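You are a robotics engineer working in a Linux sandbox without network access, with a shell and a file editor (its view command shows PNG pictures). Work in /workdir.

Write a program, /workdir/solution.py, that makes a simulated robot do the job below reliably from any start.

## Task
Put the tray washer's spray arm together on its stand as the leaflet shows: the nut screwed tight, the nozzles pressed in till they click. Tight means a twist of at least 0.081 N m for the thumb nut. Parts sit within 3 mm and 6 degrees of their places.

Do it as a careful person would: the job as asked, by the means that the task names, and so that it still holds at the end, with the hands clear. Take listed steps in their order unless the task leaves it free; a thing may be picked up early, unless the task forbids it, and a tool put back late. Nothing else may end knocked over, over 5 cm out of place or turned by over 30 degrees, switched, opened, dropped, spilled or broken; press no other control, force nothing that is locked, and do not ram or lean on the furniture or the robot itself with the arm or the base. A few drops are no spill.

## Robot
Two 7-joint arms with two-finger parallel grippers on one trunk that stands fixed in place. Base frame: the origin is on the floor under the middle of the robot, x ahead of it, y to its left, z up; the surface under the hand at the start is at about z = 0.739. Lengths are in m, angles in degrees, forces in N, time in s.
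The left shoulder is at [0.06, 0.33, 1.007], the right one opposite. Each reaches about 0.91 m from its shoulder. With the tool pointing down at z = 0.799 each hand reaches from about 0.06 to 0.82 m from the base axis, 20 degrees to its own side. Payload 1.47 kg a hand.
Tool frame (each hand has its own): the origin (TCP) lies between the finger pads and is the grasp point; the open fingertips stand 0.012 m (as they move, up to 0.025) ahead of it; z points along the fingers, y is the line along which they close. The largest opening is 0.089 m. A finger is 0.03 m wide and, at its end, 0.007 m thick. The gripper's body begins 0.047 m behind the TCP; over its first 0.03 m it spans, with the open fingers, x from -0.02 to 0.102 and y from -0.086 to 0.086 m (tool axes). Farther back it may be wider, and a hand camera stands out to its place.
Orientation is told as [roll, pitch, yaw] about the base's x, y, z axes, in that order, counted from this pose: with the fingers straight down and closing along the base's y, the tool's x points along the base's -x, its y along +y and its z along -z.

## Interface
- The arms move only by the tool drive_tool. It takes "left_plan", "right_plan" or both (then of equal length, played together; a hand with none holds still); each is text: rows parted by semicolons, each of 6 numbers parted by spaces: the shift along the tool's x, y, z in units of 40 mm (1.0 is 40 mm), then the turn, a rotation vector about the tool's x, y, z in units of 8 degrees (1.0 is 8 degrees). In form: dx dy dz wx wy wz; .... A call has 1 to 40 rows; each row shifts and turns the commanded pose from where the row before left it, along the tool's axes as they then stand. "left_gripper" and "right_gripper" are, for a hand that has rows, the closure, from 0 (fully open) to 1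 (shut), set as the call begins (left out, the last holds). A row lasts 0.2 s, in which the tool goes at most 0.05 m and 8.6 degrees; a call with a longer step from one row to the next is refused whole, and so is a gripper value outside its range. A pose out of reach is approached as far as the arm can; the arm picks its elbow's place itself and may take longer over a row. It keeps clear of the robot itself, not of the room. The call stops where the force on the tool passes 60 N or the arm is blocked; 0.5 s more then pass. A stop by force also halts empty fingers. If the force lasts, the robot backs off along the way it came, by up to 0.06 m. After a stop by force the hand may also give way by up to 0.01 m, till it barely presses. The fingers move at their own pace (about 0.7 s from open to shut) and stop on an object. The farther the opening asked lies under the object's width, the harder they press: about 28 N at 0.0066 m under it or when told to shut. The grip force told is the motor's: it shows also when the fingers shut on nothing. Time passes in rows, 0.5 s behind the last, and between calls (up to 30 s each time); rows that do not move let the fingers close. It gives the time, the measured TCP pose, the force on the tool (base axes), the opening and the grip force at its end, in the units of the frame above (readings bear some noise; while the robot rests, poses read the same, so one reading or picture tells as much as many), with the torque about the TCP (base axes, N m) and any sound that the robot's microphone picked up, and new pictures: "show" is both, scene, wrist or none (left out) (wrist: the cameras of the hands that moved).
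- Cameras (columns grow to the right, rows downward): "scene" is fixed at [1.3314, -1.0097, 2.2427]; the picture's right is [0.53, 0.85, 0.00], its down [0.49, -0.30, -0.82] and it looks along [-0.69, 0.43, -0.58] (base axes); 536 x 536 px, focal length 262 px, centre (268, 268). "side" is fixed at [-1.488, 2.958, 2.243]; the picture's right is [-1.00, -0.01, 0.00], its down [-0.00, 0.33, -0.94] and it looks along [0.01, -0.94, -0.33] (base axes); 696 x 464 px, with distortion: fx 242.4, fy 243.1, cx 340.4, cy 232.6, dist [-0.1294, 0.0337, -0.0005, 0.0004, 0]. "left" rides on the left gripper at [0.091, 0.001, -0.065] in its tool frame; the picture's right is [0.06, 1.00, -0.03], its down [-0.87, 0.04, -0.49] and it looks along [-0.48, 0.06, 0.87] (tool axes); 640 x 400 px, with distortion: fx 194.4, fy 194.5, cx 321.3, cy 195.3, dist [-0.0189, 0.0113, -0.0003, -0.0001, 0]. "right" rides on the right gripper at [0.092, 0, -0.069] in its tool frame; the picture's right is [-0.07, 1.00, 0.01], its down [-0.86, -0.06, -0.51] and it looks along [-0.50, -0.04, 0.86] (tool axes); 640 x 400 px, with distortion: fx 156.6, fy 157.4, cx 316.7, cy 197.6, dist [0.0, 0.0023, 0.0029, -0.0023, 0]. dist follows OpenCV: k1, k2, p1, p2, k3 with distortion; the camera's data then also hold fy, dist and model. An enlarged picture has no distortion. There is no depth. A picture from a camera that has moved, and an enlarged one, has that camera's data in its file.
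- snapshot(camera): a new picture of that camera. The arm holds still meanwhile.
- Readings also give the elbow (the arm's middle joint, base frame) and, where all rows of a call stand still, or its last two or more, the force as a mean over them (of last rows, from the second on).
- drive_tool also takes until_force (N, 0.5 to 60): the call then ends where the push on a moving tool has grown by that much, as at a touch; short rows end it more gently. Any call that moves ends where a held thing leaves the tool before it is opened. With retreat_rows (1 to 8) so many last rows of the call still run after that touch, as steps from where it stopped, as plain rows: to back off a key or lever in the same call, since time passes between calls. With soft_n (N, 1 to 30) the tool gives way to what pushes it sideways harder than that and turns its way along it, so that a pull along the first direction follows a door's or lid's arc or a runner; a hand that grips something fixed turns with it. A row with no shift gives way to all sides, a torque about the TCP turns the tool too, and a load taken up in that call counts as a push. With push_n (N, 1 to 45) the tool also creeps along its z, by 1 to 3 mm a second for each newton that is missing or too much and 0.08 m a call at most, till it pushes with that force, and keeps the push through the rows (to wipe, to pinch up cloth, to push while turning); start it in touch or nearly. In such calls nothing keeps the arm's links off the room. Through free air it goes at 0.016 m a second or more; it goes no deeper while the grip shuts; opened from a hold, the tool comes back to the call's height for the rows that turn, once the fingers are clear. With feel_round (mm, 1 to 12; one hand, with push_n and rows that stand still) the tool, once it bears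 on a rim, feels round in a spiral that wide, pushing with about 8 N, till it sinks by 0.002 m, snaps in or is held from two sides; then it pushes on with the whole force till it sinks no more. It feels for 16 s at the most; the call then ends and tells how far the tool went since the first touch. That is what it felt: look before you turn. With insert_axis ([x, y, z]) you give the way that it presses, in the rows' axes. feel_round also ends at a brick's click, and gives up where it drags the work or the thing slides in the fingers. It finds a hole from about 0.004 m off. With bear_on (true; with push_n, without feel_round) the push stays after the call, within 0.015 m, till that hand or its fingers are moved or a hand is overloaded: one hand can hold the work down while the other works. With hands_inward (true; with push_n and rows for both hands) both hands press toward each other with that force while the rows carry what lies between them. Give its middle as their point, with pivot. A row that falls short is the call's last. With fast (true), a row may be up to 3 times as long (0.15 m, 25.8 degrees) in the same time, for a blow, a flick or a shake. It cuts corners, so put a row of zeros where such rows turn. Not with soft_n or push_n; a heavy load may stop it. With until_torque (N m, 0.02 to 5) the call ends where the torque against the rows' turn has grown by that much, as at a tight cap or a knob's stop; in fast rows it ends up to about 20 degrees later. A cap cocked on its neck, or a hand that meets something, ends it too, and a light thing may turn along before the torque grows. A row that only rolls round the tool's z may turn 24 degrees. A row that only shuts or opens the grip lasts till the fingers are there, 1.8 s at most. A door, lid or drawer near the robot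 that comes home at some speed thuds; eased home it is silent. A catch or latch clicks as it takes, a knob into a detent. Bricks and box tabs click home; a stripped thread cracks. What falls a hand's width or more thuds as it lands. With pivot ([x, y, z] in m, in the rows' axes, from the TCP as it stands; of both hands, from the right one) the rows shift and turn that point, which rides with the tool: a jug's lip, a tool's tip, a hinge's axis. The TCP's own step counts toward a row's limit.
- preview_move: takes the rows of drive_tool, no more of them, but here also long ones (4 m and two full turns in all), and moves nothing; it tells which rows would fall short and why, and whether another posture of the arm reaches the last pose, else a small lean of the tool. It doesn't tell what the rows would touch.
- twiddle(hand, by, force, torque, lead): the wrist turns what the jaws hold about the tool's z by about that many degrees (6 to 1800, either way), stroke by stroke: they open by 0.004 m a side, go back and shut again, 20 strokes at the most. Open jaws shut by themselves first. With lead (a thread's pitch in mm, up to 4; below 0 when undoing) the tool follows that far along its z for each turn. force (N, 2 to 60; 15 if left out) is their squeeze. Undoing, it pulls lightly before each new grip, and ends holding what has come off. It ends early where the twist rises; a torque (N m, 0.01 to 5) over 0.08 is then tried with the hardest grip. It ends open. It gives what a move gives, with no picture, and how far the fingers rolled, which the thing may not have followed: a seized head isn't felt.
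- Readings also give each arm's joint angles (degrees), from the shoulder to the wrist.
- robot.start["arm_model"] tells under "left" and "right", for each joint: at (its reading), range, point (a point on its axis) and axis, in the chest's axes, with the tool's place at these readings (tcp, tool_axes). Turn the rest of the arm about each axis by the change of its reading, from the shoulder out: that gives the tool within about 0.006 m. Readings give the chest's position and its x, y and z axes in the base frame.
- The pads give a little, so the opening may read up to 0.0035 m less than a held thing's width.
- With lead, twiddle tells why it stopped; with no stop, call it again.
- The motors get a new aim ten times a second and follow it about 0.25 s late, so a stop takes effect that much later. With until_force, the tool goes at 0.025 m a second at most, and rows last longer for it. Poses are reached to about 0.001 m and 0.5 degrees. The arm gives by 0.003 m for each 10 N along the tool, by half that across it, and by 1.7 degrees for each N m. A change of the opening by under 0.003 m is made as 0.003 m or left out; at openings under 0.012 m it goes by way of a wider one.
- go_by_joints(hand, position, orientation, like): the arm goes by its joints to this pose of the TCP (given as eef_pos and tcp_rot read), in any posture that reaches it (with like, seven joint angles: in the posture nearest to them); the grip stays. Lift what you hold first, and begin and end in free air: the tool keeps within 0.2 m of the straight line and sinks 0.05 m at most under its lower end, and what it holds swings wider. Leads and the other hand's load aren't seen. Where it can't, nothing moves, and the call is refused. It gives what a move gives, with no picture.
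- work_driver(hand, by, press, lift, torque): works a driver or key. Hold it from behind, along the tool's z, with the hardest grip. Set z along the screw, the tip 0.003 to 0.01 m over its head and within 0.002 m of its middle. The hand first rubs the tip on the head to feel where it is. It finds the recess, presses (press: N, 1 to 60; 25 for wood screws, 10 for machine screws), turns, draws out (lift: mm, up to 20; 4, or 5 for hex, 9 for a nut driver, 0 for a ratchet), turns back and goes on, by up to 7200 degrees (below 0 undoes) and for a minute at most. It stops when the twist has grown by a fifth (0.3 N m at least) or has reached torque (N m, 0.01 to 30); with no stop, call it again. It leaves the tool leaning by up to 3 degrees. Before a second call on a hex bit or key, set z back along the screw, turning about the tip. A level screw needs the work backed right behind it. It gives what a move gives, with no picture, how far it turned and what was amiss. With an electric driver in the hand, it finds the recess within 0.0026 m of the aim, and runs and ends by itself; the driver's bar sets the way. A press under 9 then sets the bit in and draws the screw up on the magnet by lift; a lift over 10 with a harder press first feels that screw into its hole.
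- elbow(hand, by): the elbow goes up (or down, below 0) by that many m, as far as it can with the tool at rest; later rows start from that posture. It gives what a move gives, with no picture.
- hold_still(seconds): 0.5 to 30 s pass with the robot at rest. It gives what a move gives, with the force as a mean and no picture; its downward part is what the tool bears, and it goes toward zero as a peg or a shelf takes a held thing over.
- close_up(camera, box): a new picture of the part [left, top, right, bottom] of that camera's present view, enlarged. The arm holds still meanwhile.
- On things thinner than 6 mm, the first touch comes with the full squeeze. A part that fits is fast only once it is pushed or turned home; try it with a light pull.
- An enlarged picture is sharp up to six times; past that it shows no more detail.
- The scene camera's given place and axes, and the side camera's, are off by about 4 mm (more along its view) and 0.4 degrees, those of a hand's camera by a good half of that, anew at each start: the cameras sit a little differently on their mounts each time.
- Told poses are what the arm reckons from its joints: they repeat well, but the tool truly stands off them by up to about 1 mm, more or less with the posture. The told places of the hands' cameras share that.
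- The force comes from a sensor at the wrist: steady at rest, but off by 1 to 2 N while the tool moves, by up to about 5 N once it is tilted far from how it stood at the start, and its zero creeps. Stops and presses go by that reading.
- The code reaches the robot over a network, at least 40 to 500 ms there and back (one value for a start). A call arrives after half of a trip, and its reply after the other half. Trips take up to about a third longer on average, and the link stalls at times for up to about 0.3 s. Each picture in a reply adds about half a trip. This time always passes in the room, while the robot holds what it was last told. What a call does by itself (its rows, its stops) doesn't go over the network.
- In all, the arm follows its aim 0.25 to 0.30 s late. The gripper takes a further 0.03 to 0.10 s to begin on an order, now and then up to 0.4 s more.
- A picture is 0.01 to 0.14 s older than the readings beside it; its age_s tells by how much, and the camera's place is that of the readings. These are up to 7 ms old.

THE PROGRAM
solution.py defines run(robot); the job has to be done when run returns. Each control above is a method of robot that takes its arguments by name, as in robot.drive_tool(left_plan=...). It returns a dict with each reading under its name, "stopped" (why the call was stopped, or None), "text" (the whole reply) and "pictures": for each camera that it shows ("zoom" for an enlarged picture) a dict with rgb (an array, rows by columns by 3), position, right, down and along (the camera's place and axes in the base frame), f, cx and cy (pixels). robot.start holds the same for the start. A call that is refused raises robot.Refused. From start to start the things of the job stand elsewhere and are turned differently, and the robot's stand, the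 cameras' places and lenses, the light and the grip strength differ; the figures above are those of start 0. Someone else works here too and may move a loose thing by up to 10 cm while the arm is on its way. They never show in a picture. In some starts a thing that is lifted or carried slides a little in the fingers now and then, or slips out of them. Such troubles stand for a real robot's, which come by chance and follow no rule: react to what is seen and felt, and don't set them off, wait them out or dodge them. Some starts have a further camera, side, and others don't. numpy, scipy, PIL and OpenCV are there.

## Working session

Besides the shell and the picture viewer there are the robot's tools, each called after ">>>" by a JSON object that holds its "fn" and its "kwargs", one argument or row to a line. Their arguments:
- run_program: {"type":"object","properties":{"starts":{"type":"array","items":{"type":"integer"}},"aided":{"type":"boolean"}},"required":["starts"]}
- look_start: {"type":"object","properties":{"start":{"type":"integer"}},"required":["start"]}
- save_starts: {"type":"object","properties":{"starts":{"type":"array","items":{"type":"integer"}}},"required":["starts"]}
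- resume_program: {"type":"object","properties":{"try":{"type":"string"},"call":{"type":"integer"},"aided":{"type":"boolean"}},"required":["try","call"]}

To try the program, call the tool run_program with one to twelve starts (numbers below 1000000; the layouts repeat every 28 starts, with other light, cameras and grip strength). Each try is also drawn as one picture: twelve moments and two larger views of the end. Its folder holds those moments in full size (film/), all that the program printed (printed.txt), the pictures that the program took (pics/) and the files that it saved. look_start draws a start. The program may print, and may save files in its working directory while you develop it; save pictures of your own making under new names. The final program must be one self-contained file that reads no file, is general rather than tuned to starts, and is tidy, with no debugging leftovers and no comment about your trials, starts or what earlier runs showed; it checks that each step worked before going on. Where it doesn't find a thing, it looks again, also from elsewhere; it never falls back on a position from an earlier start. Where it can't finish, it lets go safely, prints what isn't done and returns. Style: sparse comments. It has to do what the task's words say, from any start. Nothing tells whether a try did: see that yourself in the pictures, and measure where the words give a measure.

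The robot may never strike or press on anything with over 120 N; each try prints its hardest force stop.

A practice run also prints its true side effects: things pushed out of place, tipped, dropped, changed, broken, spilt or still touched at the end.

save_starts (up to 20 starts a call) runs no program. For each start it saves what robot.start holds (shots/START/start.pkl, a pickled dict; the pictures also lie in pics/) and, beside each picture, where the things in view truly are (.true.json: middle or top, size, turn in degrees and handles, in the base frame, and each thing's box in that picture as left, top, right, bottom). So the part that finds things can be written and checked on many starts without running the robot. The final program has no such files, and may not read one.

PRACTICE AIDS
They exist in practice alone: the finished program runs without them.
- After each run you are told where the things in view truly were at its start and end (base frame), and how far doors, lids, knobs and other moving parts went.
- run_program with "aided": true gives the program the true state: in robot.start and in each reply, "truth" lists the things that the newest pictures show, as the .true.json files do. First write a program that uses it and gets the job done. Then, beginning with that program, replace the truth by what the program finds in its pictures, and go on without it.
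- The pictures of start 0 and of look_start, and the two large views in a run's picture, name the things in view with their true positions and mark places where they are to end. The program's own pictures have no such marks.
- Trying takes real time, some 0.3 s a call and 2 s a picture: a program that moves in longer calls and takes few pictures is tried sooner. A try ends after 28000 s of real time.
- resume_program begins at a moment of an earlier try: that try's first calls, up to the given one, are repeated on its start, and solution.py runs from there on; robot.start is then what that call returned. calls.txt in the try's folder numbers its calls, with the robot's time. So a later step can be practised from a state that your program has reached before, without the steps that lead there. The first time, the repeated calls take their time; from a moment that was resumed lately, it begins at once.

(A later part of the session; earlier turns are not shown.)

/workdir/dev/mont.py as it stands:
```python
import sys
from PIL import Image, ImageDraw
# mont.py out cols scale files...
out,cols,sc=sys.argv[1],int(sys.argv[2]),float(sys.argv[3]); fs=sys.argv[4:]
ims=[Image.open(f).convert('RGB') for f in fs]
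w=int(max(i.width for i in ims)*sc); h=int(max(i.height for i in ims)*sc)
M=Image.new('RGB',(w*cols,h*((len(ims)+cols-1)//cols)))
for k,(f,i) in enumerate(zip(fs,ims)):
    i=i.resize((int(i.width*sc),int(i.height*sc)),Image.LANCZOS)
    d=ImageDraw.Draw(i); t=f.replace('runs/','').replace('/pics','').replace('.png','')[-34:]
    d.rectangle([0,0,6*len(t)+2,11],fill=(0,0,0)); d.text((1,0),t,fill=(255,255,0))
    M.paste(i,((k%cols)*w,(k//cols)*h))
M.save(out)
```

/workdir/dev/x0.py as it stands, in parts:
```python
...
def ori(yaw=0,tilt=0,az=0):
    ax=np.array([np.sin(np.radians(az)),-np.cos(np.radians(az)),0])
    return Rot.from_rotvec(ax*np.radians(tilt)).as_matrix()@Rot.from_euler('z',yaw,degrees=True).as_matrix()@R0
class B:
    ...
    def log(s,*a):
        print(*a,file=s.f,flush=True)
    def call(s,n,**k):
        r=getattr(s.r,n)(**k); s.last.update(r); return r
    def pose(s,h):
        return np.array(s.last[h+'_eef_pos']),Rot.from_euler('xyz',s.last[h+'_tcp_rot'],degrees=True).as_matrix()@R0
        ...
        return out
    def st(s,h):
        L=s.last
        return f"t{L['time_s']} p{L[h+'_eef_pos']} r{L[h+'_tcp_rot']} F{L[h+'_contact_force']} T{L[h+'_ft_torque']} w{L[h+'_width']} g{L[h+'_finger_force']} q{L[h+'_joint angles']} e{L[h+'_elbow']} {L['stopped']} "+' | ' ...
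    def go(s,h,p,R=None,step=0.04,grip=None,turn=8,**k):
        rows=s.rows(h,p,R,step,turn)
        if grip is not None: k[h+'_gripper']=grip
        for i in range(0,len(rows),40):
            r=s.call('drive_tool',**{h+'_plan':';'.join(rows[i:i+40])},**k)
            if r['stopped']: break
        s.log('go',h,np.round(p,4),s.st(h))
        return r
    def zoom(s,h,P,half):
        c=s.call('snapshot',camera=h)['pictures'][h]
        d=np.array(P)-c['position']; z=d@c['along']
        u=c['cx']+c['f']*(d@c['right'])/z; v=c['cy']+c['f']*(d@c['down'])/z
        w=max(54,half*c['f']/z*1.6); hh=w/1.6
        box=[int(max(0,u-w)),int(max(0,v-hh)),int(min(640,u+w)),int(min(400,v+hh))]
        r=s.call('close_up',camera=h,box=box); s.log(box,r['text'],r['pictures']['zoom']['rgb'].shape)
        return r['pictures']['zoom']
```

```bash
cd /workdir; cat >> dev/x0.py <<'E'
    def truth(s,h):
        r=s.call('snapshot',camera=h); s.TT=r['truth']
        return {t['name']:t for t in r['truth']}
    def show(s,h,*names):
        s.truth(h)
        for t in s.TT:
            if any(n in t['name'] for n in names): s.log('   TRUE',t['name'],t['centre'],t['yaw'],t['tilt'],t['foot_top_z'])
    def grip(s,h,w):
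        r=s.call('drive_tool',**{h+'_plan':'0 0 0 0 0 0',h+'_gripper':float(np.clip(1-w/0.089,0,1))}); s.log('grip',w,s.st(h)); return r
    def do(s,n,h,**k):
        r=s.call(n,**k); s.log(n,{a:v for a,v in k.items() if 'plan' not in a},s.st(h)); return r
E
sed -i "s/ q{L\[h+'_joint angles'\]} e{L\[h+'_elbow'\]}//; s/('left_','right_','chest','time_s')/('left_','right_','chest','time_s','left joints','right joints')/" dev/x0.py
cat dev/x0.py > solution.py; cat >> solution.py <<'E'
def run(robot):
    b=B(robot); T={t['name']:t for t in robot.start['truth']}
    C=lambda n:np.array(T[n]['centre'])
    st=C('spindle stand'); z0=T['spindle stand']['foot_top_z'][0]; s=T['spray arm']['size'][0]/.34
    h='left'; Z='0 0 0 0 0 0'
    def at(p,z): return np.array([p[0],p[1],z0+z])
    for n,h,R,gz,seat in [('yellow bearing ring','left',ori(40),0.024,0.042*s),('spray arm','left',ori(T['spray arm']['yaw']+180),0.026,0.0525*s),('black bearing ring','right',ori(0,15,10),0.026,0.072*s),('thumb nut','left',ori(90),0.026,0.085*s)]:
        T=b.truth(h) | {} if False else T
        p=C(n)
        b.go(h,at(p,0.15),R,grip=0.4); T.update(b.truth(h)); p=C(n)
        b.go(h,at(p,0.04),R); b.go(h,at(p,0.0),R,until_force=3,step=0.002)
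        b.go(h,at(p,gz),R); b.grip(h,0); b.zoom(h,p,0.03)
        b.go(h,at(p,0.15),R); b.do('hold_still',h,seconds=1)
        b.go(h,at(st,0.15),R); b.go(h,at(st,0.096*s+gz+0.005),R); b.show(h,n,'stand'); b.zoom(h,at(st,0.1),0.03)
        b.go(h,at(st,seat+gz-0.003),R,until_force=5,step=0.002); b.show(h,n,'stand')
        if n=='thumb nut': break
        if b.pose(h)[0][2]>z0+seat+gz+0.003:
            b.do('drive_tool',h,**{h+'_plan':Z+';'+Z},push_n=8,feel_round=3,insert_axis=list(R.T@[0,0,-1]))
        b.grip(h,0.055); b.go(h,at(st,0.16),R); b.show(h,n,'stand')
        if n!='yellow bearing ring': b.go(h,[0.45,0.3 if h=='left' else -0.3,1.0],R)
    b.zoom(h,at(st,0.1),0.03)
    b.do('twiddle',h,hand=h,by=720,lead=1.25,torque=0.12); b.show(h,'nut','stand','arm','ring');b.zoom(h,at(st,0.1),0.03)
E
```

```text
(no output)
```

>>> {"fn": "run_program", "kwargs": {
  "starts": [1],
  "aided": true
}}

```text
start 1: the program ran to its end; ended at 171 s after 86 calls; force stops 0; side effects: the hand isn't clear of wj hub nut; picture: runs/005_start1/film.png
truly, at the start (base frame, m): spindle stand middle [0.679, 0.051, 0.789], turned -88.0 degrees; black bearing ring middle [0.766, -0.118, 0.744], turned -79.0 degrees; yellow bearing ring middle [0.688, 0.319, 0.744], turned -59.0 degrees; spray arm middle [0.469, 0.272, 0.749], turned -106.0 degrees; red nozzle middle [0.52, -0.231, 0.76], turned 129.0 degrees; blue nozzle middle [0.583, -0.314, 0.76], turned -155.0 degrees; blue nozzle middle [0.551, -0.272, 0.76], turned -169.0 degrees; blue nozzle middle [0.565, -0.198, 0.76], turned -172.0 degrees; blue nozzle middle [0.596, -0.239, 0.76], turned -105.0 degrees; red nozzle middle [0.627, -0.28, 0.76], turned 37.0 degrees; thumb nut middle [0.664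, 0.199, 0.747], turned -65.0 degrees; nozzle holder middle [0.574, -0.256, 0.748], turned -53.0 degrees
truly, at the end (base frame, m): spindle stand middle [0.679, 0.051, 0.789], turned -88.0 degrees; black bearing ring middle [0.724, 0.009, 0.758], turned 176.0 degrees; spray arm middle [0.678, 0.051, 0.805], turned -119.0 degrees; red nozzle middle [0.52, -0.231, 0.76], turned 129.0 degrees; blue nozzle middle [0.583, -0.314, 0.76], turned -155.0 degrees; blue nozzle middle [0.551, -0.272, 0.76], turned -169.0 degrees; blue nozzle middle [0.565, -0.198, 0.76], turned -172.0 degrees; blue nozzle middle [0.596, -0.239, 0.76], turned -105.0 degrees; red nozzle middle [0.627, -0.28, 0.76], turned 37.0 degrees; thumb nut middle [0.679, 0.051, 0.839], turned -67.0 degrees; leaflet middle [0.919, 0.043, 0.878], turned -89.0 degrees; nozzle holder middle [0.574, -0.256, 0.748], turned -53.0 degrees
```

```bash
cd /workdir; d=$(ls -d runs/* | tail -1); cat $d/log.txt | cut -c1-620; python3 dev/mont.py pics/a.png 4 0.7 $d/pics/*zoom.png
```

```text
go left [0.688 0.319 0.889] t2.5 p[0.6885, 0.3194, 0.8901] r[0.3, 0.1, 40.0] F[0.0, -0.3, 0.0] T[0.03, -0.01, -0.01] w0.0529 g0.1 None 
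go left [0.688 0.319 0.779] t3.9 p[0.6886, 0.3197, 0.7789] r[-0.5, 0.0, 40.0] F[0.2, 0.1, 0.0] T[-0.03, 0.01, 0.0] w0.0529 g0.0 None 
go left [0.688 0.319 0.739] t6.6 p[0.6881, 0.3182, 0.7617] r[-0.1, -0.2, 39.9] F[0.0, -0.1, 0.7] T[0.01, 0.01, 0.0] w0.0529 g0.1 stopped in row 10 (left hand): the force on the tool changed by as much as was asked; the commanded pose now lies on the row's line, as far along as the tool got stopped in row 10 (left hand): the force on the tool changed by as much as was asked; the commanded pose now lies on the row's line, as far along as the tool got
go left [0.688 0.319 0.763] t7.6 p[0.688, 0.3191, 0.7629] r[0.1, 0.1, 39.9] F[-0.1, -0.3, 0.2] T[0.04, -0.01, -0.01] w0.0529 g0.0 None 
grip 0 t9.4 p[0.688, 0.3196, 0.7641] r[0.0, 0.1, 40.1] F[-0.3, -0.1, 2.6] T[-0.04, 0.02, 0.0] w0.0331 g27.1 None 
[177, 222, 411, 368] 2.67 times; it has an f, cx and cy of its own (397, 640, 3)
go left [0.688 0.319 0.889] t11.2 p[0.688, 0.3191, 0.8879] r[0.0, 0.1, 40.0] F[-0.2, -0.1, -0.5] T[0.02, -0.04, -0.01] w0.0331 g27.4 None 
hold_still {'seconds': 1} t12.8 p[0.6883, 0.319, 0.8878] r[0.0, 0.1, 40.0] F[-0.2, -0.2, -0.3] T[0.02, -0.04, -0.02] w0.0331 g27.6 None 
go left [0.679 0.051 0.889] t14.9 p[0.6788, 0.0515, 0.8888] r[0.1, 0.0, 40.1] F[-0.2, 0.1, -0.3] T[-0.01, -0.06, 0.01] w0.0331 g27.9 None 
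go left [0.679  0.051  0.8688] t15.9 p[0.6793, 0.0501, 0.869] r[0.0, 0.1, 40.0] F[0.0, 0.1, -0.2] T[-0.02, 0.0, 0.0] w0.0331 g28.0 None 
   TRUE spindle stand [0.679, 0.051, 0.789] -88.0 0 [0.739, 0.84]
   TRUE yellow bearing ring [0.678, 0.05, 0.849] -60.0 0 [0.844, 0.855]
[188, 212, 406, 348] 2.88 times; it has an f, cx and cy of its own (397, 640, 3)
go left [0.679  0.051  0.8041] t23.6 p[0.68, 0.0511, 0.8086] r[0.1, 0.0, 40.1] F[0.0, 2.9, 0.7] T[0.05, -0.06, 0.0] w0.0331 g27.6 stopped in row 33 (left hand): the force on the tool changed by as much as was asked; the commanded pose now lies on the row's line, as far along as the tool got stopped in row 33 (left hand): the force on the tool changed by as much as was asked; the commanded pose now lies on the row's line, as far along as the tool got
   TRUE spindle stand [0.679, 0.051, 0.789] -88.0 0 [0.739, 0.84]
   TRUE yellow bearing ring [0.679, 0.051, 0.789] -60.0 0 [0.784, 0.795]
grip 0.055 t24.9 p[0.679, 0.05, 0.8087] r[0.1, 0.0, 40.1] F[-0.1, -0.1, -0.1] T[0.01, -0.02, 0.0] w0.0552 g0.0 None 
go left [0.679 0.051 0.899] t26.1 p[0.6791, 0.0508, 0.8983] r[0.1, 0.0, 40.1] F[-0.2, -0.3, -0.6] T[0.05, -0.02, -0.01] w0.0552 g0.0 None 
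   TRUE spindle stand [0.679, 0.051, 0.789] -88.0 0 [0.739, 0.84]
   TRUE yellow bearing ring [0.679, 0.051, 0.789] -59.0 0 [0.784, 0.795]
go left [0.469 0.272 0.889] t29.5 p[0.4701, 0.2734, 0.888] r[-0.1, 0.3, 73.8] F[0.1, -0.2, -0.2] T[0.01, 0.0, 0.0] w0.052 g0.1 None 
go left [0.469 0.272 0.779] t30.9 p[0.4702, 0.2716, 0.7797] r[0.0, -0.2, 73.8] F[0.1, 0.0, -0.2] T[0.01, 0.02, 0.0] w0.052 g0.0 None 
go left [0.469 0.272 0.739] t33.8 p[0.4689, 0.2718, 0.7618] r[-0.1, -0.3, 73.8] F[0.2, -0.1, 0.3] T[0.03, 0.02, 0.0] w0.0524 g0.0 stopped in row 11 (left hand): the force on the tool changed by as much as was asked; the commanded pose now lies on the row's line, as far along as the tool got stopped in row 11 (left hand): the force on the tool changed by as much as was asked; the commanded pose now lies on the row's line, as far along as the tool got
go left [0.469 0.272 0.765] t34.9 p[0.4691, 0.2725, 0.7648] r[-0.2, 0.2, 74.3] F[-0.1, -0.1, 0.0] T[0.01, -0.02, 0.0] w0.052 g0.0 None 
grip 0 t37.3 p[0.4693, 0.2725, 0.7648] r[-0.1, 0.2, 74.2] F[-0.8, -0.1, 2.8] T[0.13, 0.06, 0.0] w0.0361 g27.5 None 
[173, 227, 415, 378] 2.57 times; it has an f, cx and cy of its own (397, 640, 3)
go left [0.469 0.272 0.889] t39.1 p[0.4673, 0.2724, 0.888] r[0.1, -0.2, 74.3] F[0.0, 0.1, -1.0] T[-0.01, -0.02, 0.01] w0.0361 g28.1 None 
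hold_still {'seconds': 1} t40.8 p[0.4682, 0.2723, 0.8885] r[0.1, -0.2, 74.2] F[0.0, 0.1, -1.4] T[-0.01, -0.01, 0.0] w0.0361 g27.7 None 
go left [0.679 0.051 0.889] t43.9 p[0.6785, 0.0505, 0.8902] r[0.2, 0.2, 74.0] F[-0.5, -0.2, -1.5] T[0.02, -0.08, -0.01] w0.0361 g28.2 None 
go left [0.679  0.051  0.8708] t45.5 p[0.6789, 0.0517, 0.8697] r[-0.3, 0.1, 74.0] F[-0.1, 0.0, -1.5] T[-0.01, -0.02, 0.0] w0.0361 g27.8 None 
   TRUE spindle stand [0.679, 0.051, 0.789] -88.0 0 [0.739, 0.84]
   TRUE spray arm [0.679, 0.051, 0.854] -107.0 0 [0.843, 0.864]
[187, 210, 403, 345] 2.90 times; it has an f, cx and cy of its own (397, 640, 3)
go left [0.679  0.051  0.8171] t52.1 p[0.6795, 0.0515, 0.8207] r[-0.3, 0.1, 73.9] F[-0.7, 0.1, 1.5] T[-0.01, 0.01, -0.01] w0.0361 g27.8 None 
   TRUE spindle stand [0.679, 0.051, 0.789] -88.0 0 [0.739, 0.84]
   TRUE spray arm [0.679, 0.051, 0.805] -107.0 0 [0.794, 0.815]
grip 0.055 t53.4 p[0.6793, 0.0516, 0.8186] r[-0.3, 0.1, 73.9] F[-0.3, 0.1, -0.1] T[-0.03, -0.04, 0.0] w0.0557 g0.2 None 
go left [0.679 0.051 0.899] t54.9 p[0.6794, 0.0504, 0.899] r[0.2, -0.2, 73.9] F[-0.2, 0.0, 0.1] T[-0.01, -0.04, -0.01] w0.0557 g0.1 None 
   TRUE spindle stand [0.679, 0.051, 0.789] -88.0 0 [0.739, 0.84]
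   TRUE spray arm [0.679, 0.051, 0.805] -107.0 0 [0.794, 0.815]
go left [0.45 0.3  1.  ] t58.5 p[0.4501, 0.2995, 1.0014] r[0.2, 0.2, 73.8] F[-0.2, -0.2, -0.2] T[0.02, -0.04, 0.01] w0.0557 g0.2 None 
go right [ 0.766 -0.118  0.889] t62.1 p[0.7667, -0.1186, 0.889] r[2.5, -14.7, -0.3] F[-0.1, -0.1, 0.3] T[0.0, 0.01, 0.01] w0.0529 g0.1 None 
go right [ 0.766 -0.118  0.779] t64.4 p[0.7652, -0.1164, 0.7782] r[3.0, -14.7, -0.5] F[0.0, 0.1, 0.2] T[-0.01, 0.01, 0.0] w0.0529 g0.1 None 
go right [ 0.766 -0.118  0.739] t66.7 p[0.7656, -0.1174, 0.7663] r[2.9, -14.7, -0.5] F[0.0, 0.1, 0.7] T[-0.05, 0.02, 0.01] w0.0529 g0.2 stopped in row 8 (right hand): the force on the tool changed by as much as was asked; the commanded pose now lies on the row's line, as far along as the tool got stopped in row 8 (right hand): the force on the tool changed by as much as was asked; the commanded pose now lies on the row's line, as far along as the tool got
go right [ 0.766 -0.118  0.765] t67.6 p[0.7656, -0.1181, 0.7662] r[2.4, -14.7, -0.4] F[-0.1, 0.7, 1.7] T[-0.07, 0.05, 0.0] w0.0529 g0.0 None 
grip 0 t69.5 p[0.7665, -0.1199, 0.7678] r[2.2, -14.9, -0.3] F[0.2, -1.6, 4.7] T[-0.17, 0.07, 0.01] w0.0331 g27.7 None 
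[247, 196, 410, 297] 3.93 times; it has an f, cx and cy of its own (397, 640, 3)
go right [ 0.766 -0.118  0.889] t71.5 p[0.7653, -0.1174, 0.887] r[3.1, -14.8, -0.3] F[0.0, 0.1, 0.1] T[-0.03, 0.01, -0.01] w0.0331 g27.9 None 
hold_still {'seconds': 1} t73.1 p[0.7652, -0.1175, 0.8864] r[3.1, -14.8, -0.3] F[0.0, 0.1, 0.0] T[-0.03, 0.01, -0.01] w0.0331 g27.5 None 
go right [0.679 0.051 0.889] t75.0 p[0.6927, 0.0246, 0.8881] r[2.6, -14.7, -0.4] F[-0.1, 0.0, 0.0] T[-0.02, -0.01, 0.0] w0.0331 g27.4 None right hand out of reach, approached as far as the arm can: row 5 (row 5: joint 1 at its end (1 is at the shoulder); short by 0.029 m and 0.0 degrees)
go right [0.679  0.051  0.8708] t75.9 p[0.6906, 0.0272, 0.886] r[2.6, -14.7, -0.3] F[-0.3, 0.1, 0.0] T[-0.02, -0.03, 0.0] w0.0331 g28.1 None right hand out of reach, approached as far as the arm can: row 1 (row 1: joint 1 at its end (1 is at the shoulder); short by 0.031 m and 0.0 degrees)
   TRUE spindle stand [0.679, 0.051, 0.789] -88.0 0 [0.739, 0.84]
   TRUE black bearing ring [0.69, 0.028, 0.862] -78.0 0 [0.857, 0.868]
[287, 159, 439, 253] 4.22 times; it has an f, cx and cy of its own (397, 640, 3)
go right [0.679  0.051  0.8376] t78.5 p[0.6893, 0.0302, 0.8775] r[2.7, -14.7, -0.8] F[-0.3, 0.1, 0.0] T[-0.03, -0.02, -0.01] w0.0331 g27.9 None right hand out of reach, approached as far as the arm can: row 6 (row 6: joint 1 at its end (1 is at the shoulder); short by 0.003 m and 0.0 degrees)
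   TRUE spindle stand [0.679, 0.051, 0.789] -88.0 0 [0.739, 0.84]
   TRUE black bearing ring [0.689, 0.031, 0.854] -78.0 0 [0.848, 0.86]
drive_tool {'push_n': 8, 'feel_round': 3, 'insert_axis': [np.float64(0.25488700224417876), np.float64(-0.04494345552754777), np.float64(0.9659258262890682)]} t96.5 p[0.6966, 0.0317, 0.8431] r[4.3, -15.8, -3.6] F[0.9, -0.4, 3.1] T[-0.04, 0.02, 0.0] w0.0331 g28.1 stopped in row 2 (right hand): it sank and bears again, or is held from two sides; the commanded pose is now the measured one right hand out of reach, approached as far as the arm can: row 2 (row 2: joint 1 at its end (1 is at the shoulder); short by 0.0 m and 0.0 degrees) | the right tool went since the first touch: [0.0073, 0.0012, -0.0243] | stopped in 
grip 0.055 t97.7 p[0.6975, 0.0318, 0.8426] r[4.3, -15.8, -3.6] F[-0.3, 0.2, 0.4] T[-0.04, -0.01, -0.01] w0.0552 g0.2 None 
go right [0.679 0.051 0.899] t98.5 p[0.6924, 0.0353, 0.8561] r[3.7, -15.8, -2.9] F[-0.4, 0.4, 0.5] T[-0.07, -0.01, -0.01] w0.0552 g0.1 None right hand out of reach, approached as far as the arm can: row 1 (row 1: joint 1 at its end (1 is at the shoulder); short by 0.016 m and 1.0 degrees)
   TRUE spindle stand [0.679, 0.051, 0.789] -88.0 0 [0.739, 0.84]
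   TRUE black bearing ring [0.724, 0.009, 0.758] 176.0 180 [0.753, 0.764]
go right [ 0.45 -0.3   1.  ] t101.5 p[0.4509, -0.3007, 1.0006] r[2.9, -14.7, -0.4] F[-0.4, -0.2, 0.2] T[-0.01, -0.04, -0.01] w0.0552 g0.0 None 
go left [0.664 0.199 0.889] t104.5 p[0.663, 0.1994, 0.8894] r[0.2, 0.1, 90.0] F[0.0, -0.2, 0.1] T[0.02, -0.01, -0.01] w0.0524 g0.1 None 
go left [0.664 0.199 0.779] t106.8 p[0.6644, 0.1984, 0.7785] r[-0.1, 0.0, 90.0] F[-0.1, -0.4, 0.0] T[0.05, -0.02, 0.0] w0.0524 g0.1 None 
go left [0.664 0.199 0.739] t109.5 p[0.6656, 0.1988, 0.7617] r[-0.1, 0.0, 90.0] F[-0.1, -0.2, 0.4] T[0.04, -0.02, 0.0] w0.0524 g0.3 stopped in row 11 (left hand): the force on the tool changed by as much as was asked; the commanded pose now lies on the row's line, as far along as the tool got stopped in row 11 (left hand): the force on the tool changed by as much as was asked; the commanded pose now lies on the row's line, as far along as the tool got
go left [0.664 0.199 0.765] t110.4 p[0.663, 0.1993, 0.7648] r[-0.1, 0.0, 90.0] F[0.0, -0.2, 0.1] T[0.03, -0.01, 0.01] w0.0524 g0.0 None 
grip 0 t111.7 p[0.663, 0.1995, 0.7649] r[-0.1, 0.0, 90.0] F[0.0, -0.4, -0.2] T[0.06, 0.01, 0.01] w0.0297 g28.2 None 
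[173, 225, 411, 373] 2.63 times; it has an f, cx and cy of its own (397, 640, 3)
go left [0.664 0.199 0.889] t114.3 p[0.6641, 0.1984, 0.8887] r[-0.1, 0.0, 90.0] F[0.1, -0.2, -0.2] T[0.02, 0.01, 0.0] w0.0297 g28.0 None 
hold_still {'seconds': 1} t115.9 p[0.6641, 0.1984, 0.8888] r[-0.1, 0.0, 90.0] F[0.1, -0.2, -0.3] T[0.02, 0.01, 0.0] w0.0297 g28.1 None 
go left [0.679 0.051 0.889] t117.4 p[0.6792, 0.0517, 0.888] r[0.0, -0.2, 90.1] F[0.1, -0.7, 0.2] T[0.11, 0.0, 0.0] w0.0297 g28.0 None 
go left [0.679  0.051  0.8708] t118.3 p[0.6791, 0.0499, 0.8714] r[0.0, -0.1, 90.0] F[0.2, -0.4, 0.2] T[0.05, 0.02, 0.0] w0.0297 g27.6 None 
   TRUE spindle stand [0.679, 0.051, 0.789] -88.0 0 [0.739, 0.84]
   TRUE thumb nut [0.679, 0.05, 0.853] -65.0 1 [0.845, 0.861]
[188, 211, 402, 345] 2.93 times; it has an f, cx and cy of its own (397, 640, 3)
go left [0.679  0.051  0.8512] t121.3 p[0.6793, 0.0514, 0.8598] r[0.1, -0.1, 90.0] F[0.4, 0.1, 0.2] T[0.08, 0.01, 0.0] w0.0297 g27.5 stopped in row 9 (left hand): the force on the tool changed by as much as was asked; the commanded pose now lies on the row's line, as far along as the tool got stopped in row 9 (left hand): the force on the tool changed by as much as was asked; the commanded pose now lies on the row's line, as far along as the tool got
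   TRUE spindle stand [0.679, 0.051, 0.789] -88.0 0 [0.739, 0.84]
   TRUE thumb nut [0.679, 0.051, 0.842] -65.0 0 [0.834, 0.85]
[179, 221, 412, 367] 2.67 times; it has an f, cx and cy of its own (397, 640, 3)
twiddle {'hand': 'left', 'by': 720, 'lead': 1.25, 'torque': 0.12} t170.6 p[0.6796, 0.0519, 0.857] r[0.8, -0.4, 89.4] F[0.2, -0.1, 0.0] T[0.01, 0.04, 0.0] w0.0444 g0.1 None fingers rolled: 720.0 | strokes: 5
   TRUE spindle stand [0.679, 0.051, 0.789] -88.0 0 [0.739, 0.84]
   TRUE black bearing ring [0.724, 0.009, 0.758] 176.0 180 [0.753, 0.764]
   TRUE yellow bearing ring [0.679, 0.051, 0.789] -65.0 0 [0.784, 0.794]
   TRUE spray arm [0.678, 0.051, 0.805] -119.0 0 [0.794, 0.815]
   TRUE thumb nut [0.679, 0.051, 0.839] -67.0 0 [0.832, 0.847]
[176, 223, 414, 372] 2.61 times; it has an f, cx and cy of its own (397, 640, 3)
```

View /workdir/pics/a.png

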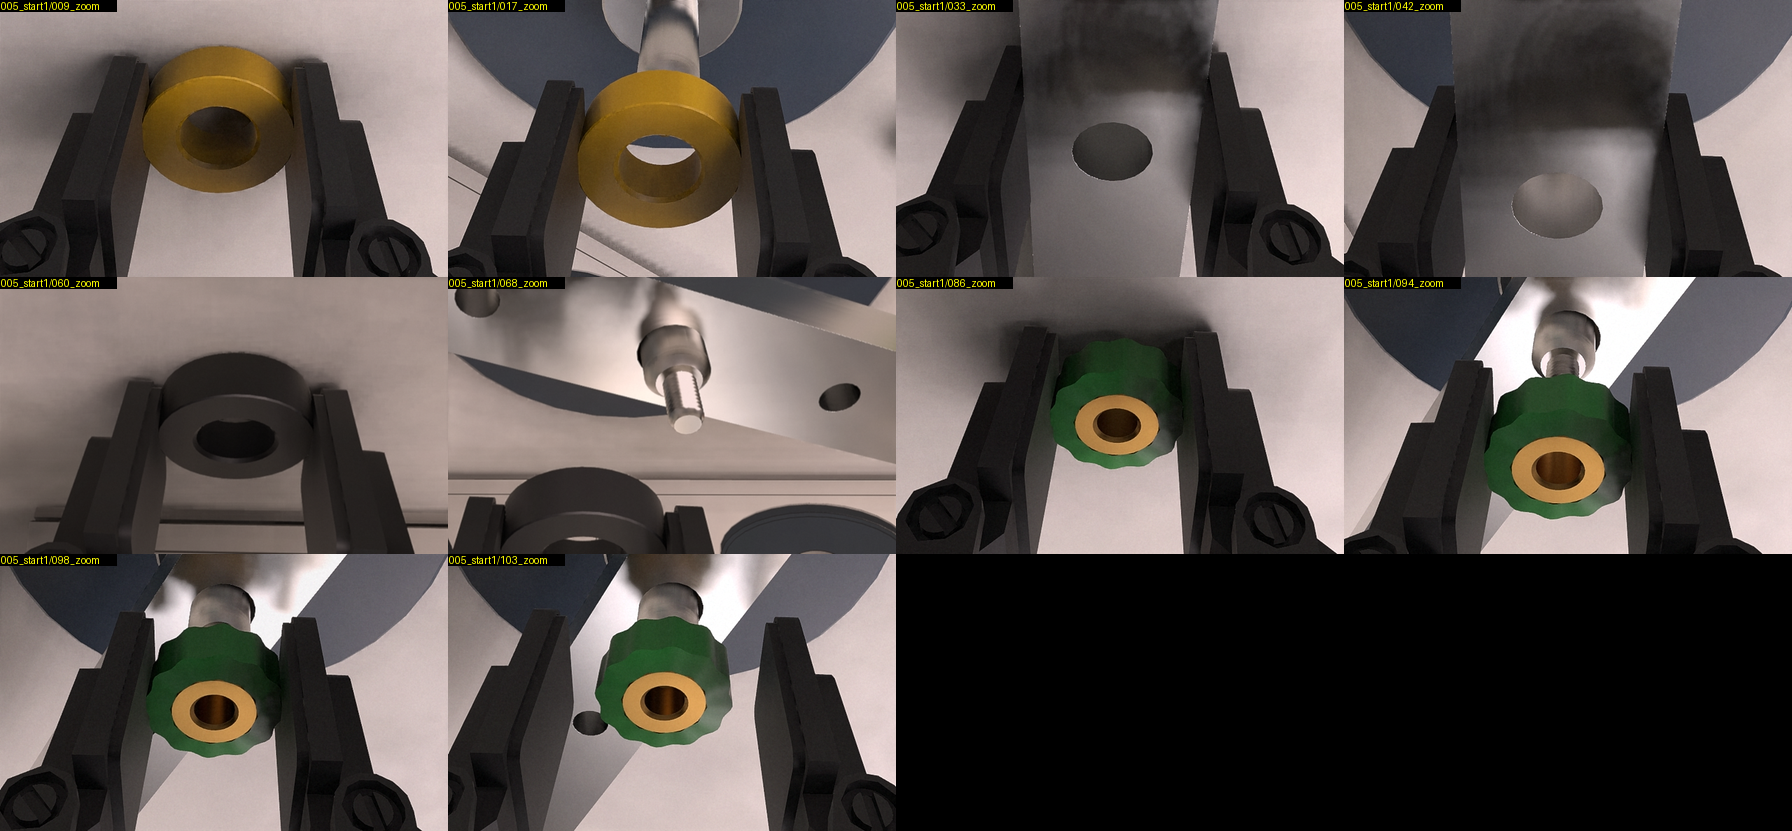

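```bash
cd /workdir; awk '{printf "%s:%s:%s ",$1,$2,substr($4,1,5)}' runs/005_start1/calls.txt | cut -c 500-1000; python3 - <<'E'
s=open('dev/x0.py').read()
i=s.index('    def st(s,h)'); j=s.index('    def go(')
s=s[:i]+'''    def st(s,h):
        L=s.last
        f=lambda v:' '.join('%g'%x for x in v)
        return f"t{L['time_s']} p[{f(L[h+'_eef_pos'])}] r[{f(L[h+'_tcp_rot'])}] F[{f(L[h+'_contact_force'])}] T[{f(L[h+'_ft_torque'])}] w{L[h+'_width']} "+(f"q[{f(np.round(L[h+'_joint angles']))}] e[{f(np.round(L[h+'_elbow'],2))}] " if s.q else '')+' | '.join(l[:150] for l in L['text'].split('\\n') if not l.startswith(('left_','right_','chest','time_s','left joints','right joints')))
    q=False
'''+s[j:]
s=s.replace("; s.log(box,r['text'],r['pictures']['zoom']['rgb'].shape)","").replace("s.log('go',h,np.round(p,4),s.st(h))","s.log('go',h[0],np.round(p,4),s.st(h))")
open('dev/x0.py','w').write(s)
E
cat dev/x0.py > solution.py; cat >> solution.py <<'E'
def run(robot):
    b=B(robot); b.q=True; h='right'; T=b.truth(h)
    C=lambda n:np.array(T[n]['centre'])
    st=np.array([0.679,0.051,0]); z0=.739; s=1.05
    Z='0 0 0 0 0 0'
    def at(p,z): return np.array([p[0],p[1],z0+z])
    b.log(b.st(h))
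    p=[0.766,-0.118]; R=ori(0,15,10)
    b.go(h,at(p,0.15),R,grip=0.4)
    b.go(h,at(st,0.15),R)
    b.go(h,at(p,0.15),R)
    b.go('left',[0.4,0.45,1.05])
    b.go(h,at(st,0.15),R)
    b.go(h,at(p,0.15),R)
    R=ori(-30,15,30)
    b.go(h,at(st,0.15),R)
    for i in range(3): b.go(h,at(st,0.15),R)
    for d in ['0.0125 0 0','0.0125 0 0','-0.0125 0 0','-0.0125 0 0','0 0.0125 0','0 0.0125 0','0 -0.0125 0','0 -0.0125 0','0 0 0']:
        b.do('drive_tool',h,right_plan=d+' 0 0 0')
E
```

```text
s 38:53.4:drive 39:54.9:drive 40:55.1:snaps 41:58.5:drive 42:62.1:drive 43:62.3:snaps 44:64.4:drive 45:66.7:drive 46:67.6:drive 47:69.5:drive 48:69.7:snaps 49:69.8:close 50:71.5:drive 51:73.1:hold_ 52:75.0:drive 53:75.9:drive 54:76.1:snaps 55:76.2:snaps 56:76.4:close 57:78.5:drive 58:78.6:snaps 59:96.5:drive 60:97.7:drive 61:98.5:drive 62:98.6:snaps 63:101.5:drive 64:104.5:drive 65:104.7:snaps 66:106.8:drive 67:109.5:drive 68:110.4:drive 69:111.7:drive 70:111.8:snaps 71:112.0:close 72:114.3:drive
```

>>> {"fn": "resume_program", "kwargs": {
  "try": "005_start1",
  "call": 41,
  "aided": true
}}

```text
start 1: the program ran to its end; ended at 86 s after 20 calls; force stops 0; side effects: none; picture: runs/006_start1/film.png
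truly, at the start (base frame, m): spindle stand middle [0.679, 0.051, 0.789], turned -88.0 degrees; black bearing ring middle [0.766, -0.118, 0.744], turned -79.0 degrees; yellow bearing ring middle [0.688, 0.319, 0.744], turned -59.0 degrees; spray arm middle [0.469, 0.272, 0.749], turned -106.0 degrees; red nozzle middle [0.52, -0.231, 0.76], turned 129.0 degrees; blue nozzle middle [0.583, -0.314, 0.76], turned -155.0 degrees; blue nozzle middle [0.551, -0.272, 0.76], turned -169.0 degrees; blue nozzle middle [0.565, -0.198, 0.76], turned -172.0 degrees; blue nozzle middle [0.596, -0.239, 0.76], turned -105.0 degrees; red nozzle middle [0.627, -0.28, 0.76], turned 37.0 degrees; thumb nut middle [0.664, 0.199, 0.747], turned -65.0 degrees; nozzle holder middle [0.574, -0.256, 0.748], turned -53.0 degrees
truly, at the end (base frame, m): spindle stand middle [0.679, 0.051, 0.789], turned -88.0 degrees; black bearing ring middle [0.766, -0.118, 0.744], turned -79.0 degrees; yellow bearing ring middle [0.679, 0.051, 0.789], turned -59.0 degrees; spray arm middle [0.679, 0.051, 0.805], turned -107.0 degrees; red nozzle middle [0.52, -0.231, 0.76], turned 129.0 degrees; blue nozzle middle [0.583, -0.314, 0.76], turned -155.0 degrees; blue nozzle middle [0.551, -0.272, 0.76], turned -169.0 degrees; blue nozzle middle [0.565, -0.198, 0.76], turned -172.0 degrees; blue nozzle middle [0.596, -0.239, 0.76], turned -105.0 degrees; red nozzle middle [0.627, -0.28, 0.76], turned 37.0 degrees; thumb nut middle [0.664, 0.199, 0.747], turned -65.0 degrees; leaflet middle [0.919, 0.043, 0.878], turned -89.0 degrees; nozzle holder middle [0.574, -0.256, 0.748], turned -53.0 degrees
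```

```bash
cd /workdir; d=$(ls -d runs/* | tail -1); cat $d/log.txt | cut -c1-420
```

```text
t58.5 p[0.402 -0.2296 1.0929] r[0.1 -0.1 0] F[0 -0.2 0.3] T[0.03 0 -0.01] w0.0888 q[89 -44 -47 117 -31 95 -132] e[0.09 -0.51 1.24] taken
go r [ 0.766 -0.118  0.889] t62.3 p[0.7669 -0.1186 0.8895] r[2.6 -14.8 -0.3] F[0 0.2 0.4] T[-0.03 0.02 0] w0.0529 q[169 -62 -122 60 -57 67 -141] e[0.34 -0.34 1.12] 
go r [0.679 0.051 0.889] t65.0 p[0.6903 0.0271 0.8888] r[2.7 -14.7 -0.3] F[0.2 0 0.1] T[-0.02 0.04 0] w0.0529 q[175 -78 -90 63 -91 86 -121] e[0.35 -0.3 1.07] right hand out of reach, approached as far as the arm can: row 5 (row 5: joint 1 at its end (1 is at the shoulder); short by 0.028 m and 0.0 degrees)
go r [ 0.766 -0.118  0.889] t66.8 p[0.7659 -0.1188 0.8885] r[2.8 -14.7 -0.3] F[-0.2 0.1 0.2] T[-0.04 -0.01 0] w0.0529 q[164 -79 -90 59 -88 83 -137] e[0.35 -0.36 1.06] 
go l [0.4  0.45 1.05] t68.5 p[0.3983 0.4502 1.0498] r[0.1 0.2 73.7] F[-0.1 -0.4 -0.3] T[0.06 -0.02 0] w0.0557 q[54 -47 -51 123 -34 90 -92] e[-0.02 0.51 1.23] 
go r [0.679 0.051 0.889] t71.0 p[0.6918 0.0253 0.8884] r[2.7 -14.7 -0.4] F[0 0.1 0.2] T[-0.03 0.02 0] w0.0529 q[175 -78 -91 63 -90 85 -121] e[0.35 -0.3 1.07] right hand out of reach, approached as far as the arm can: row 5 (row 5: joint 1 at its end (1 is at the shoulder); short by 0.027 m and 0.0 degrees)
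go r [ 0.766 -0.118  0.889] t72.7 p[0.7651 -0.1166 0.8892] r[2.8 -14.6 -0.2] F[-0.1 0.4 0.3] T[-0.05 0.01 0] w0.0529 q[164 -78 -91 59 -88 83 -137] e[0.35 -0.36 1.07] 
go r [0.679 0.051 0.889] t74.5 p[0.68 0.0505 0.8881] r[13.1 -7.6 -31.3] F[-0.5 0.1 0.5] T[-0.02 -0.04 -0.01] w0.0529 q[175 -79 -90 64 -88 82 -90] e[0.35 -0.3 1.06] 
go r [0.679 0.051 0.889] t75.4 p[0.6792 0.051 0.889] r[13.1 -7.6 -30.8] F[0 0.1 0.2] T[-0.03 0.01 0] w0.0529 q[175 -79 -89 64 -88 82 -90] e[0.35 -0.3 1.06] 
go r [0.679 0.051 0.889] t77.1 p[0.6793 0.0509 0.8889] r[13.1 -7.6 -30.8] F[-0.1 0.2 0.2] T[-0.04 0 -0.01] w0.0529 q[175 -79 -89 64 -88 82 -90] e[0.35 -0.3 1.06] 
go r [0.679 0.051 0.889] t78.1 p[0.6793 0.0509 0.889] r[13.1 -7.6 -30.8] F[0 0.2 0.3] T[-0.05 0.01 -0.01] w0.0529 q[175 -79 -89 64 -88 82 -90] e[0.35 -0.3 1.06] 
drive_tool {} t79.0 p[0.6782 0.0511 0.8891] r[13.1 -7.6 -30.8] F[0 0.1 0.2] T[-0.02 0.01 0] w0.0529 q[175 -79 -89 64 -88 82 -90] e[0.35 -0.3 1.06] 
drive_tool {} t79.9 p[0.6783 0.0518 0.8891] r[13.1 -7.6 -30.8] F[0 0.1 0.3] T[-0.02 0.03 0] w0.0529 q[175 -79 -89 64 -88 82 -90] e[0.35 -0.3 1.07] 
drive_tool {} t80.8 p[0.6782 0.0507 0.8893] r[13.1 -7.6 -30.8] F[0.2 0 0.3] T[-0.02 0.05 0] w0.0529 q[175 -79 -89 64 -88 82 -90] e[0.35 -0.3 1.06] 
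drive_tool {} t81.8 p[0.6796 0.0507 0.8892] r[13.1 -7.6 -30.8] F[0 0 0.1] T[-0.01 0.02 0] w0.0529 q[175 -79 -89 64 -88 82 -90] e[0.35 -0.3 1.06] 
drive_tool {} t82.7 p[0.6797 0.0507 0.8894] r[13.1 -7.6 -30.8] F[0 -0.1 0.3] T[0 0.02 0] w0.0529 q[175 -79 -89 64 -88 82 -90] e[0.35 -0.3 1.06] 
drive_tool {} t83.6 p[0.6797 0.0507 0.8894] r[13.1 -7.6 -30.8] F[0 -0.1 0.2] T[0.01 0.01 0] w0.0529 q[175 -79 -89 64 -88 82 -90] e[0.35 -0.3 1.06] 
drive_tool {} t84.5 p[0.6797 0.0507 0.8894] r[13.1 -7.6 -30.8] F[0.1 0 0.2] T[-0.01 0.03 0] w0.0529 q[175 -79 -89 64 -88 82 -90] e[0.35 -0.3 1.06] 
drive_tool {} t85.3 p[0.6795 0.0498 0.8895] r[13.1 -7.6 -30.8] F[-0.1 0 0.4] T[-0.02 0.01 0] w0.0529 q[175 -79 -89 64 -88 82 -90] e[0.35 -0.3 1.07] 
drive_tool {} t86.2 p[0.6795 0.0497 0.8896] r[13.1 -7.6 -30.8] F[-0.1 0 0.5] T[-0.02 0.02 0] w0.0529 q[175 -79 -89 64 -88 82 -90] e[0.35 -0.3 1.07] 
```

```bash
cd /workdir; cat dev/x0.py > solution.py; cat >> solution.py <<'E'
def run(robot):
    b=B(robot); b.q=True; h='right'; T=b.truth(h)
    C=lambda n:np.array(T[n]['centre'])
    st=np.array([0.679,0.051,0]); z0=.739; s=1.05
    Z='0 0 0 0 0 0'
    def at(p,z): return np.array([p[0],p[1],z0+z])
    b.do('elbow',h,hand=h,by=0.3)
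    b.do('go_by_joints',h,hand=h,position=[0.5,-0.2,1.05],orientation=[0,0,-10],like=[15,0,0,110,0,70,-150])
    h='left'
    b.do('elbow',h,hand=h,by=0.3)
    P={'black bearing ring':[0.766,-0.118],'thumb nut':[0.664,0.199]}
    for n,h,R,gz,seat in [('black bearing ring','right',ori(0,15,10),0.0285,0.072*s),('thumb nut','left',ori(90),0.026,0.085*s)]:
        p=P[n]
        b.go(h,at(p,0.15),R,grip=0.4)
        b.go(h,at(p,0.04),R);b.q=False
        b.go(h,at(p,gz),R); b.grip(h,0)
        b.go(h,at(p,0.15),R)
        b.go(h,at(st,0.15),R); b.go(h,at(st,0.096*s+gz+0.005),R); b.go(h,at(st,0.096*s+gz+0.005),R)
        b.go(h,at(st,seat+gz-0.003),R,until_force=5,step=0.002); b.show(h,n,'stand')
        if n=='thumb nut': break
        b.grip(h,0.055); b.go(h,at(st,0.16),R); b.show(h,n,'stand')
        b.go(h,[0.55,-0.3,0.95],R)
    b.q=True
    b.do('twiddle',h,hand=h,by=1800,lead=1.25,torque=0.12); b.show(h,'nut','stand','arm','ring');b.zoom(h,at(st,0.1),0.03)
    b.do('twiddle',h,hand=h,by=1800,lead=1.25,torque=0.12); b.show(h,'nut','stand','arm','ring');b.zoom(h,at(st,0.1),0.03)
    b.go(h,at(st,0.2));b.zoom(h,at(st,0.08),0.12)
E
```

```text
(no output)
```

>>> {"fn": "resume_program", "kwargs": {
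  "try": "005_start1",
  "call": 41,
  "aided": true
}}

```text
start 1: the program ran to its end; ended at 226 s after 39 calls; force stops 0; side effects: none; picture: runs/007_start1/film.png
truly, at the start (base frame, m): spindle stand middle [0.679, 0.051, 0.789], turned -88.0 degrees; black bearing ring middle [0.766, -0.118, 0.744], turned -79.0 degrees; yellow bearing ring middle [0.688, 0.319, 0.744], turned -59.0 degrees; spray arm middle [0.469, 0.272, 0.749], turned -106.0 degrees; red nozzle middle [0.52, -0.231, 0.76], turned 129.0 degrees; blue nozzle middle [0.583, -0.314, 0.76], turned -155.0 degrees; blue nozzle middle [0.551, -0.272, 0.76], turned -169.0 degrees; blue nozzle middle [0.565, -0.198, 0.76], turned -172.0 degrees; blue nozzle middle [0.596, -0.239, 0.76], turned -105.0 degrees; red nozzle middle [0.627, -0.28, 0.76], turned 37.0 degrees; thumb nut middle [0.664, 0.199, 0.747], turned -65.0 degrees; nozzle holder middle [0.574, -0.256, 0.748], turned -53.0 degrees
truly, at the end (base frame, m): spindle stand middle [0.679, 0.051, 0.789], turned -88.0 degrees; black bearing ring middle [0.679, 0.051, 0.82], turned -88.0 degrees; spray arm middle [0.678, 0.051, 0.805], turned -118.0 degrees; red nozzle middle [0.52, -0.231, 0.76], turned 129.0 degrees; blue nozzle middle [0.583, -0.314, 0.76], turned -155.0 degrees; blue nozzle middle [0.551, -0.272, 0.76], turned -169.0 degrees; blue nozzle middle [0.565, -0.198, 0.76], turned -172.0 degrees; blue nozzle middle [0.596, -0.239, 0.76], turned -105.0 degrees; red nozzle middle [0.627, -0.28, 0.76], turned 37.0 degrees; thumb nut middle [0.679, 0.051, 0.835], turned -172.0 degrees; nozzle holder middle [0.574, -0.256, 0.748], turned -53.0 degrees; leaflet middle [0.919, 0.043, 0.878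], turned -89.0 degrees; descaling basin middle [0.891, -0.396, 0.779], turned -85.0 degrees
```

```bash
cd /workdir; d=$(ls -d runs/* | tail -1); cat $d/log.txt | cut -c1-520; tail -n 14 $d/calls.txt
```

```text
elbow {'hand': 'right', 'by': 0.3} t60.1 p[0.4018 -0.2292 1.0929] r[0 0 0] F[-0.1 0.2 0.2] T[-0.03 -0.01 0.01] w0.0888 q[50 -27 -26 119 -11 86 -152] e[0.02 -0.41 1.29] right hand out of reach, approached as far as the arm can: row 1
go_by_joints {'hand': 'right', 'position': [0.5, -0.2, 1.05], 'orientation': [0, 0, -10], 'like': [15, 0, 0, 110, 0, 70, -150]} t61.6 p[0.5008 -0.1994 1.0499] r[-0.2 0.1 -10.1] F[0.2 0.1 0.5] T[-0.03 0.02 0] w0.0888 q[21 -4 -4 107 -0 76 -153] e[0.09 -0.32 1.3] 
elbow {'hand': 'left', 'by': 0.3} t63.0 p[0.45 0.2992 1.0014] r[0.3 0.1 73.8] F[-0.3 -0.3 -0.1] T[0.03 -0.06 0.01] w0.0557 q[41 -19 -32 128 -11 70 -92] e[0.04 0.39 1.3] left hand out of reach, approached as far as the arm can: row 1
go r [ 0.766 -0.118  0.889] t66.2 p[0.7663 -0.1166 0.8904] r[3.1 -14.6 -0.3] F[-0.2 0.1 0.1] T[-0.02 -0.02 0] w0.0529 q[18 48 -1 63 -1 54 -162] e[0.3 -0.25 1.16] 
go r [ 0.766 -0.118  0.779] t68.3 p[0.7663 -0.1191 0.7792] r[2.6 -14.9 -0.2] F[0 0.1 0.2] T[-0.02 0.02 -0.01] w0.0529 q[18 56 -2 68 -0 41 -163] e[0.32 -0.24 1.12] 
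go r [ 0.766  -0.118   0.7675] t70.0 p[0.7656 -0.1175 0.7661] r[2.6 -14.8 -0.7] F[-0.1 0 0.3] T[-0.01 0.01 0] w0.0529 
grip 0 t71.3 p[0.7662 -0.1174 0.7675] r[2.5 -14.9 -0.7] F[-0.4 -0.9 2.8] T[-0.03 0 0.01] w0.0331 
go r [ 0.766 -0.118  0.889] t72.8 p[0.7655 -0.1185 0.8876] r[2.6 -14.6 -0.2] F[-0.1 0 -0.6] T[0 -0.02 0.01] w0.0331 
go r [0.679 0.051 0.889] t74.5 p[0.6802 0.0498 0.8882] r[2.5 -14.7 -0.3] F[0 -0.6 0.1] T[0.04 0.01 0.02] w0.0331 
go r [0.679  0.051  0.8733] t75.4 p[0.6771 0.053 0.8736] r[2.9 -14.9 -0.3] F[-0.2 -0.2 -0.8] T[0.02 -0.04 0.01] w0.0331 
go r [0.679  0.051  0.8733] t76.3 p[0.6791 0.051 0.874] r[3 -15 -0.3] F[0.1 0 0.1] T[-0.02 0.03 0] w0.0331 
go r [0.679  0.051  0.8401] t80.4 p[0.6797 0.0499 0.843] r[2.5 -14.6 -0.2] F[-0.7 -0.4 3.3] T[-0.1 0.07 -0.01] w0.0331 
   TRUE spindle stand [0.679, 0.051, 0.789] -88.0 0 [0.739, 0.84]
   TRUE black bearing ring [0.679, 0.051, 0.82] -78.0 0 [0.814, 0.825]
grip 0.055 t81.6 p[0.6798 0.0498 0.8406] r[2.4 -14.5 -0.7] F[0 0 0.4] T[-0.01 0.03 0] w0.0552 
go r [0.679 0.051 0.899] t82.7 p[0.6786 0.0506 0.899] r[2.6 -14.7 -0.3] F[-0.2 0 -0.1] T[-0.02 -0.02 0] w0.0552 
   TRUE spindle stand [0.679, 0.051, 0.789] -88.0 0 [0.739, 0.84]
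   TRUE black bearing ring [0.679, 0.051, 0.82] -78.0 0 [0.814, 0.825]
go r [ 0.55 -0.3   0.95] t85.9 p[0.5516 -0.2998 0.949] r[2.6 -14.9 -0.1] F[-0.3 0 0.1] T[-0.01 -0.04 0] w0.0552 
go l [0.664 0.199 0.889] t88.8 p[0.6643 0.1999 0.8889] r[-0.3 0.2 90.3] F[-0.2 -0.2 -0.1] T[0.01 -0.03 0] w0.0524 
go l [0.664 0.199 0.779] t90.2 p[0.663 0.1997 0.7787] r[0.1 -0.3 89.8] F[0 -0.3 0.1] T[0.04 -0.01 0.01] w0.0524 
go l [0.664 0.199 0.765] t91.1 p[0.6654 0.1989 0.766] r[-0.1 0.2 89.8] F[0.1 -0.2 0.2] T[0.04 -0.02 0.02] w0.0524 
grip 0 t93.0 p[0.6642 0.1991 0.7657] r[0 0.3 89.8] F[-0.7 -0.3 1.9] T[0.06 -0.01 0] w0.0297 
go l [0.664 0.199 0.889] t94.4 p[0.6634 0.1983 0.8875] r[0.2 -0.3 90.4] F[0 0.1 -0.5] T[-0.02 0 0] w0.0297 
go l [0.679 0.051 0.889] t95.9 p[0.6792 0.0513 0.8901] r[0 0.3 89.7] F[0.4 -0.3 0] T[0.06 0.04 0] w0.0297 
go l [0.679  0.051  0.8708] t96.8 p[0.6799 0.0504 0.8705] r[0 -0.2 90.1] F[0.1 -0.2 -0.2] T[0.02 0.01 0.01] w0.0297 
go l [0.679  0.051  0.8708] t97.7 p[0.6789 0.0514 0.8703] r[0 -0.2 90.1] F[0 -0.4 -0.3] T[0.04 0 0.01] w0.0297 
go l [0.679  0.051  0.8512] t99.7 p[0.6792 0.0514 0.8606] r[0 -0.2 90.1] F[0.4 0.1 0] T[0 -0.02 0] w0.0297 stopped in row 7 (left hand): the force on the tool changed by as much as was asked; the commanded pose now lies on the row's line, as far along as th
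   TRUE spindle stand [0.679, 0.051, 0.789] -88.0 0 [0.739, 0.84]
   TRUE thumb nut [0.679, 0.051, 0.842] -65.0 0 [0.834, 0.85]
twiddle {'hand': 'left', 'by': 1800, 'lead': 1.25, 'torque': 0.12} t161.4 p[0.6783 0.0512 0.8573] r[1 0.3 -0.8] F[0.1 -0.3 0] T[0.03 0 0] w0.0444 q[12 52 23 61 -20 72 -148] e[0.31 0.26 1.15] fingers rolled: 990.0 | strokes: 7
   TRUE spindle stand [0.679, 0.051, 0.789] -88.0 0 [0.739, 0.84]
   TRUE black bearing ring [0.679, 0.051, 0.82] -88.0 0 [0.814, 0.825]
   TRUE yellow bearing ring [0.679, 0.051, 0.789] -65.0 0 [0.784, 0.794]
   TRUE spray arm [0.678, 0.051, 0.805] -118.0 0 [0.794, 0.815]
   TRUE thumb nut [0.679, 0.051, 0.839] 22.0 0 [0.831, 0.846]
twiddle {'hand': 'left', 'by': 1800, 'lead': 1.25, 'torque': 0.12} t223.2 p[0.6786 0.0515 0.8536] r[0.3 0.2 -11.5] F[0.1 -0.4 0] T[0.06 0 0.01] w0.0439 q[8 53 30 62 -26 71 -156] e[0.32 0.27 1.15] fingers rolled: 910.0 | strokes: 6
   TRUE spindle stand [0.679, 0.051, 0.789] -88.0 0 [0.739, 0.84]
   TRUE black bearing ring [0.679, 0.051, 0.82] -88.0 0 [0.814, 0.825]
   TRUE yellow bearing ring [0.679, 0.051, 0.789] -65.0 0 [0.784, 0.794]
   TRUE spray arm [0.678, 0.051, 0.805] -118.0 0 [0.794, 0.815]
   TRUE thumb nut [0.679, 0.051, 0.835] -172.0 0 [0.827, 0.843]
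go l [0.679 0.051 0.939] t225.2 p[0.6788 0.0515 0.94] r[0.2 0.1 -11.5] F[0.3 -0.4 0.5] T[0.04 0.04 0] w0.0439 q[10 51 31 50 -24 84 -158] e[0.31 0.26 1.16] 
67 97.7 s drive_tool
68 99.7 s drive_tool
69 99.8 s snapshot
70 161.4 s twiddle
71 161.5 s snapshot
72 161.7 s snapshot
73 161.8 s close_up
74 223.2 s twiddle
75 223.3 s snapshot
76 223.5 s snapshot
77 223.7 s close_up
78 225.2 s drive_tool
79 225.5 s snapshot
80 225.6 s close_up
```

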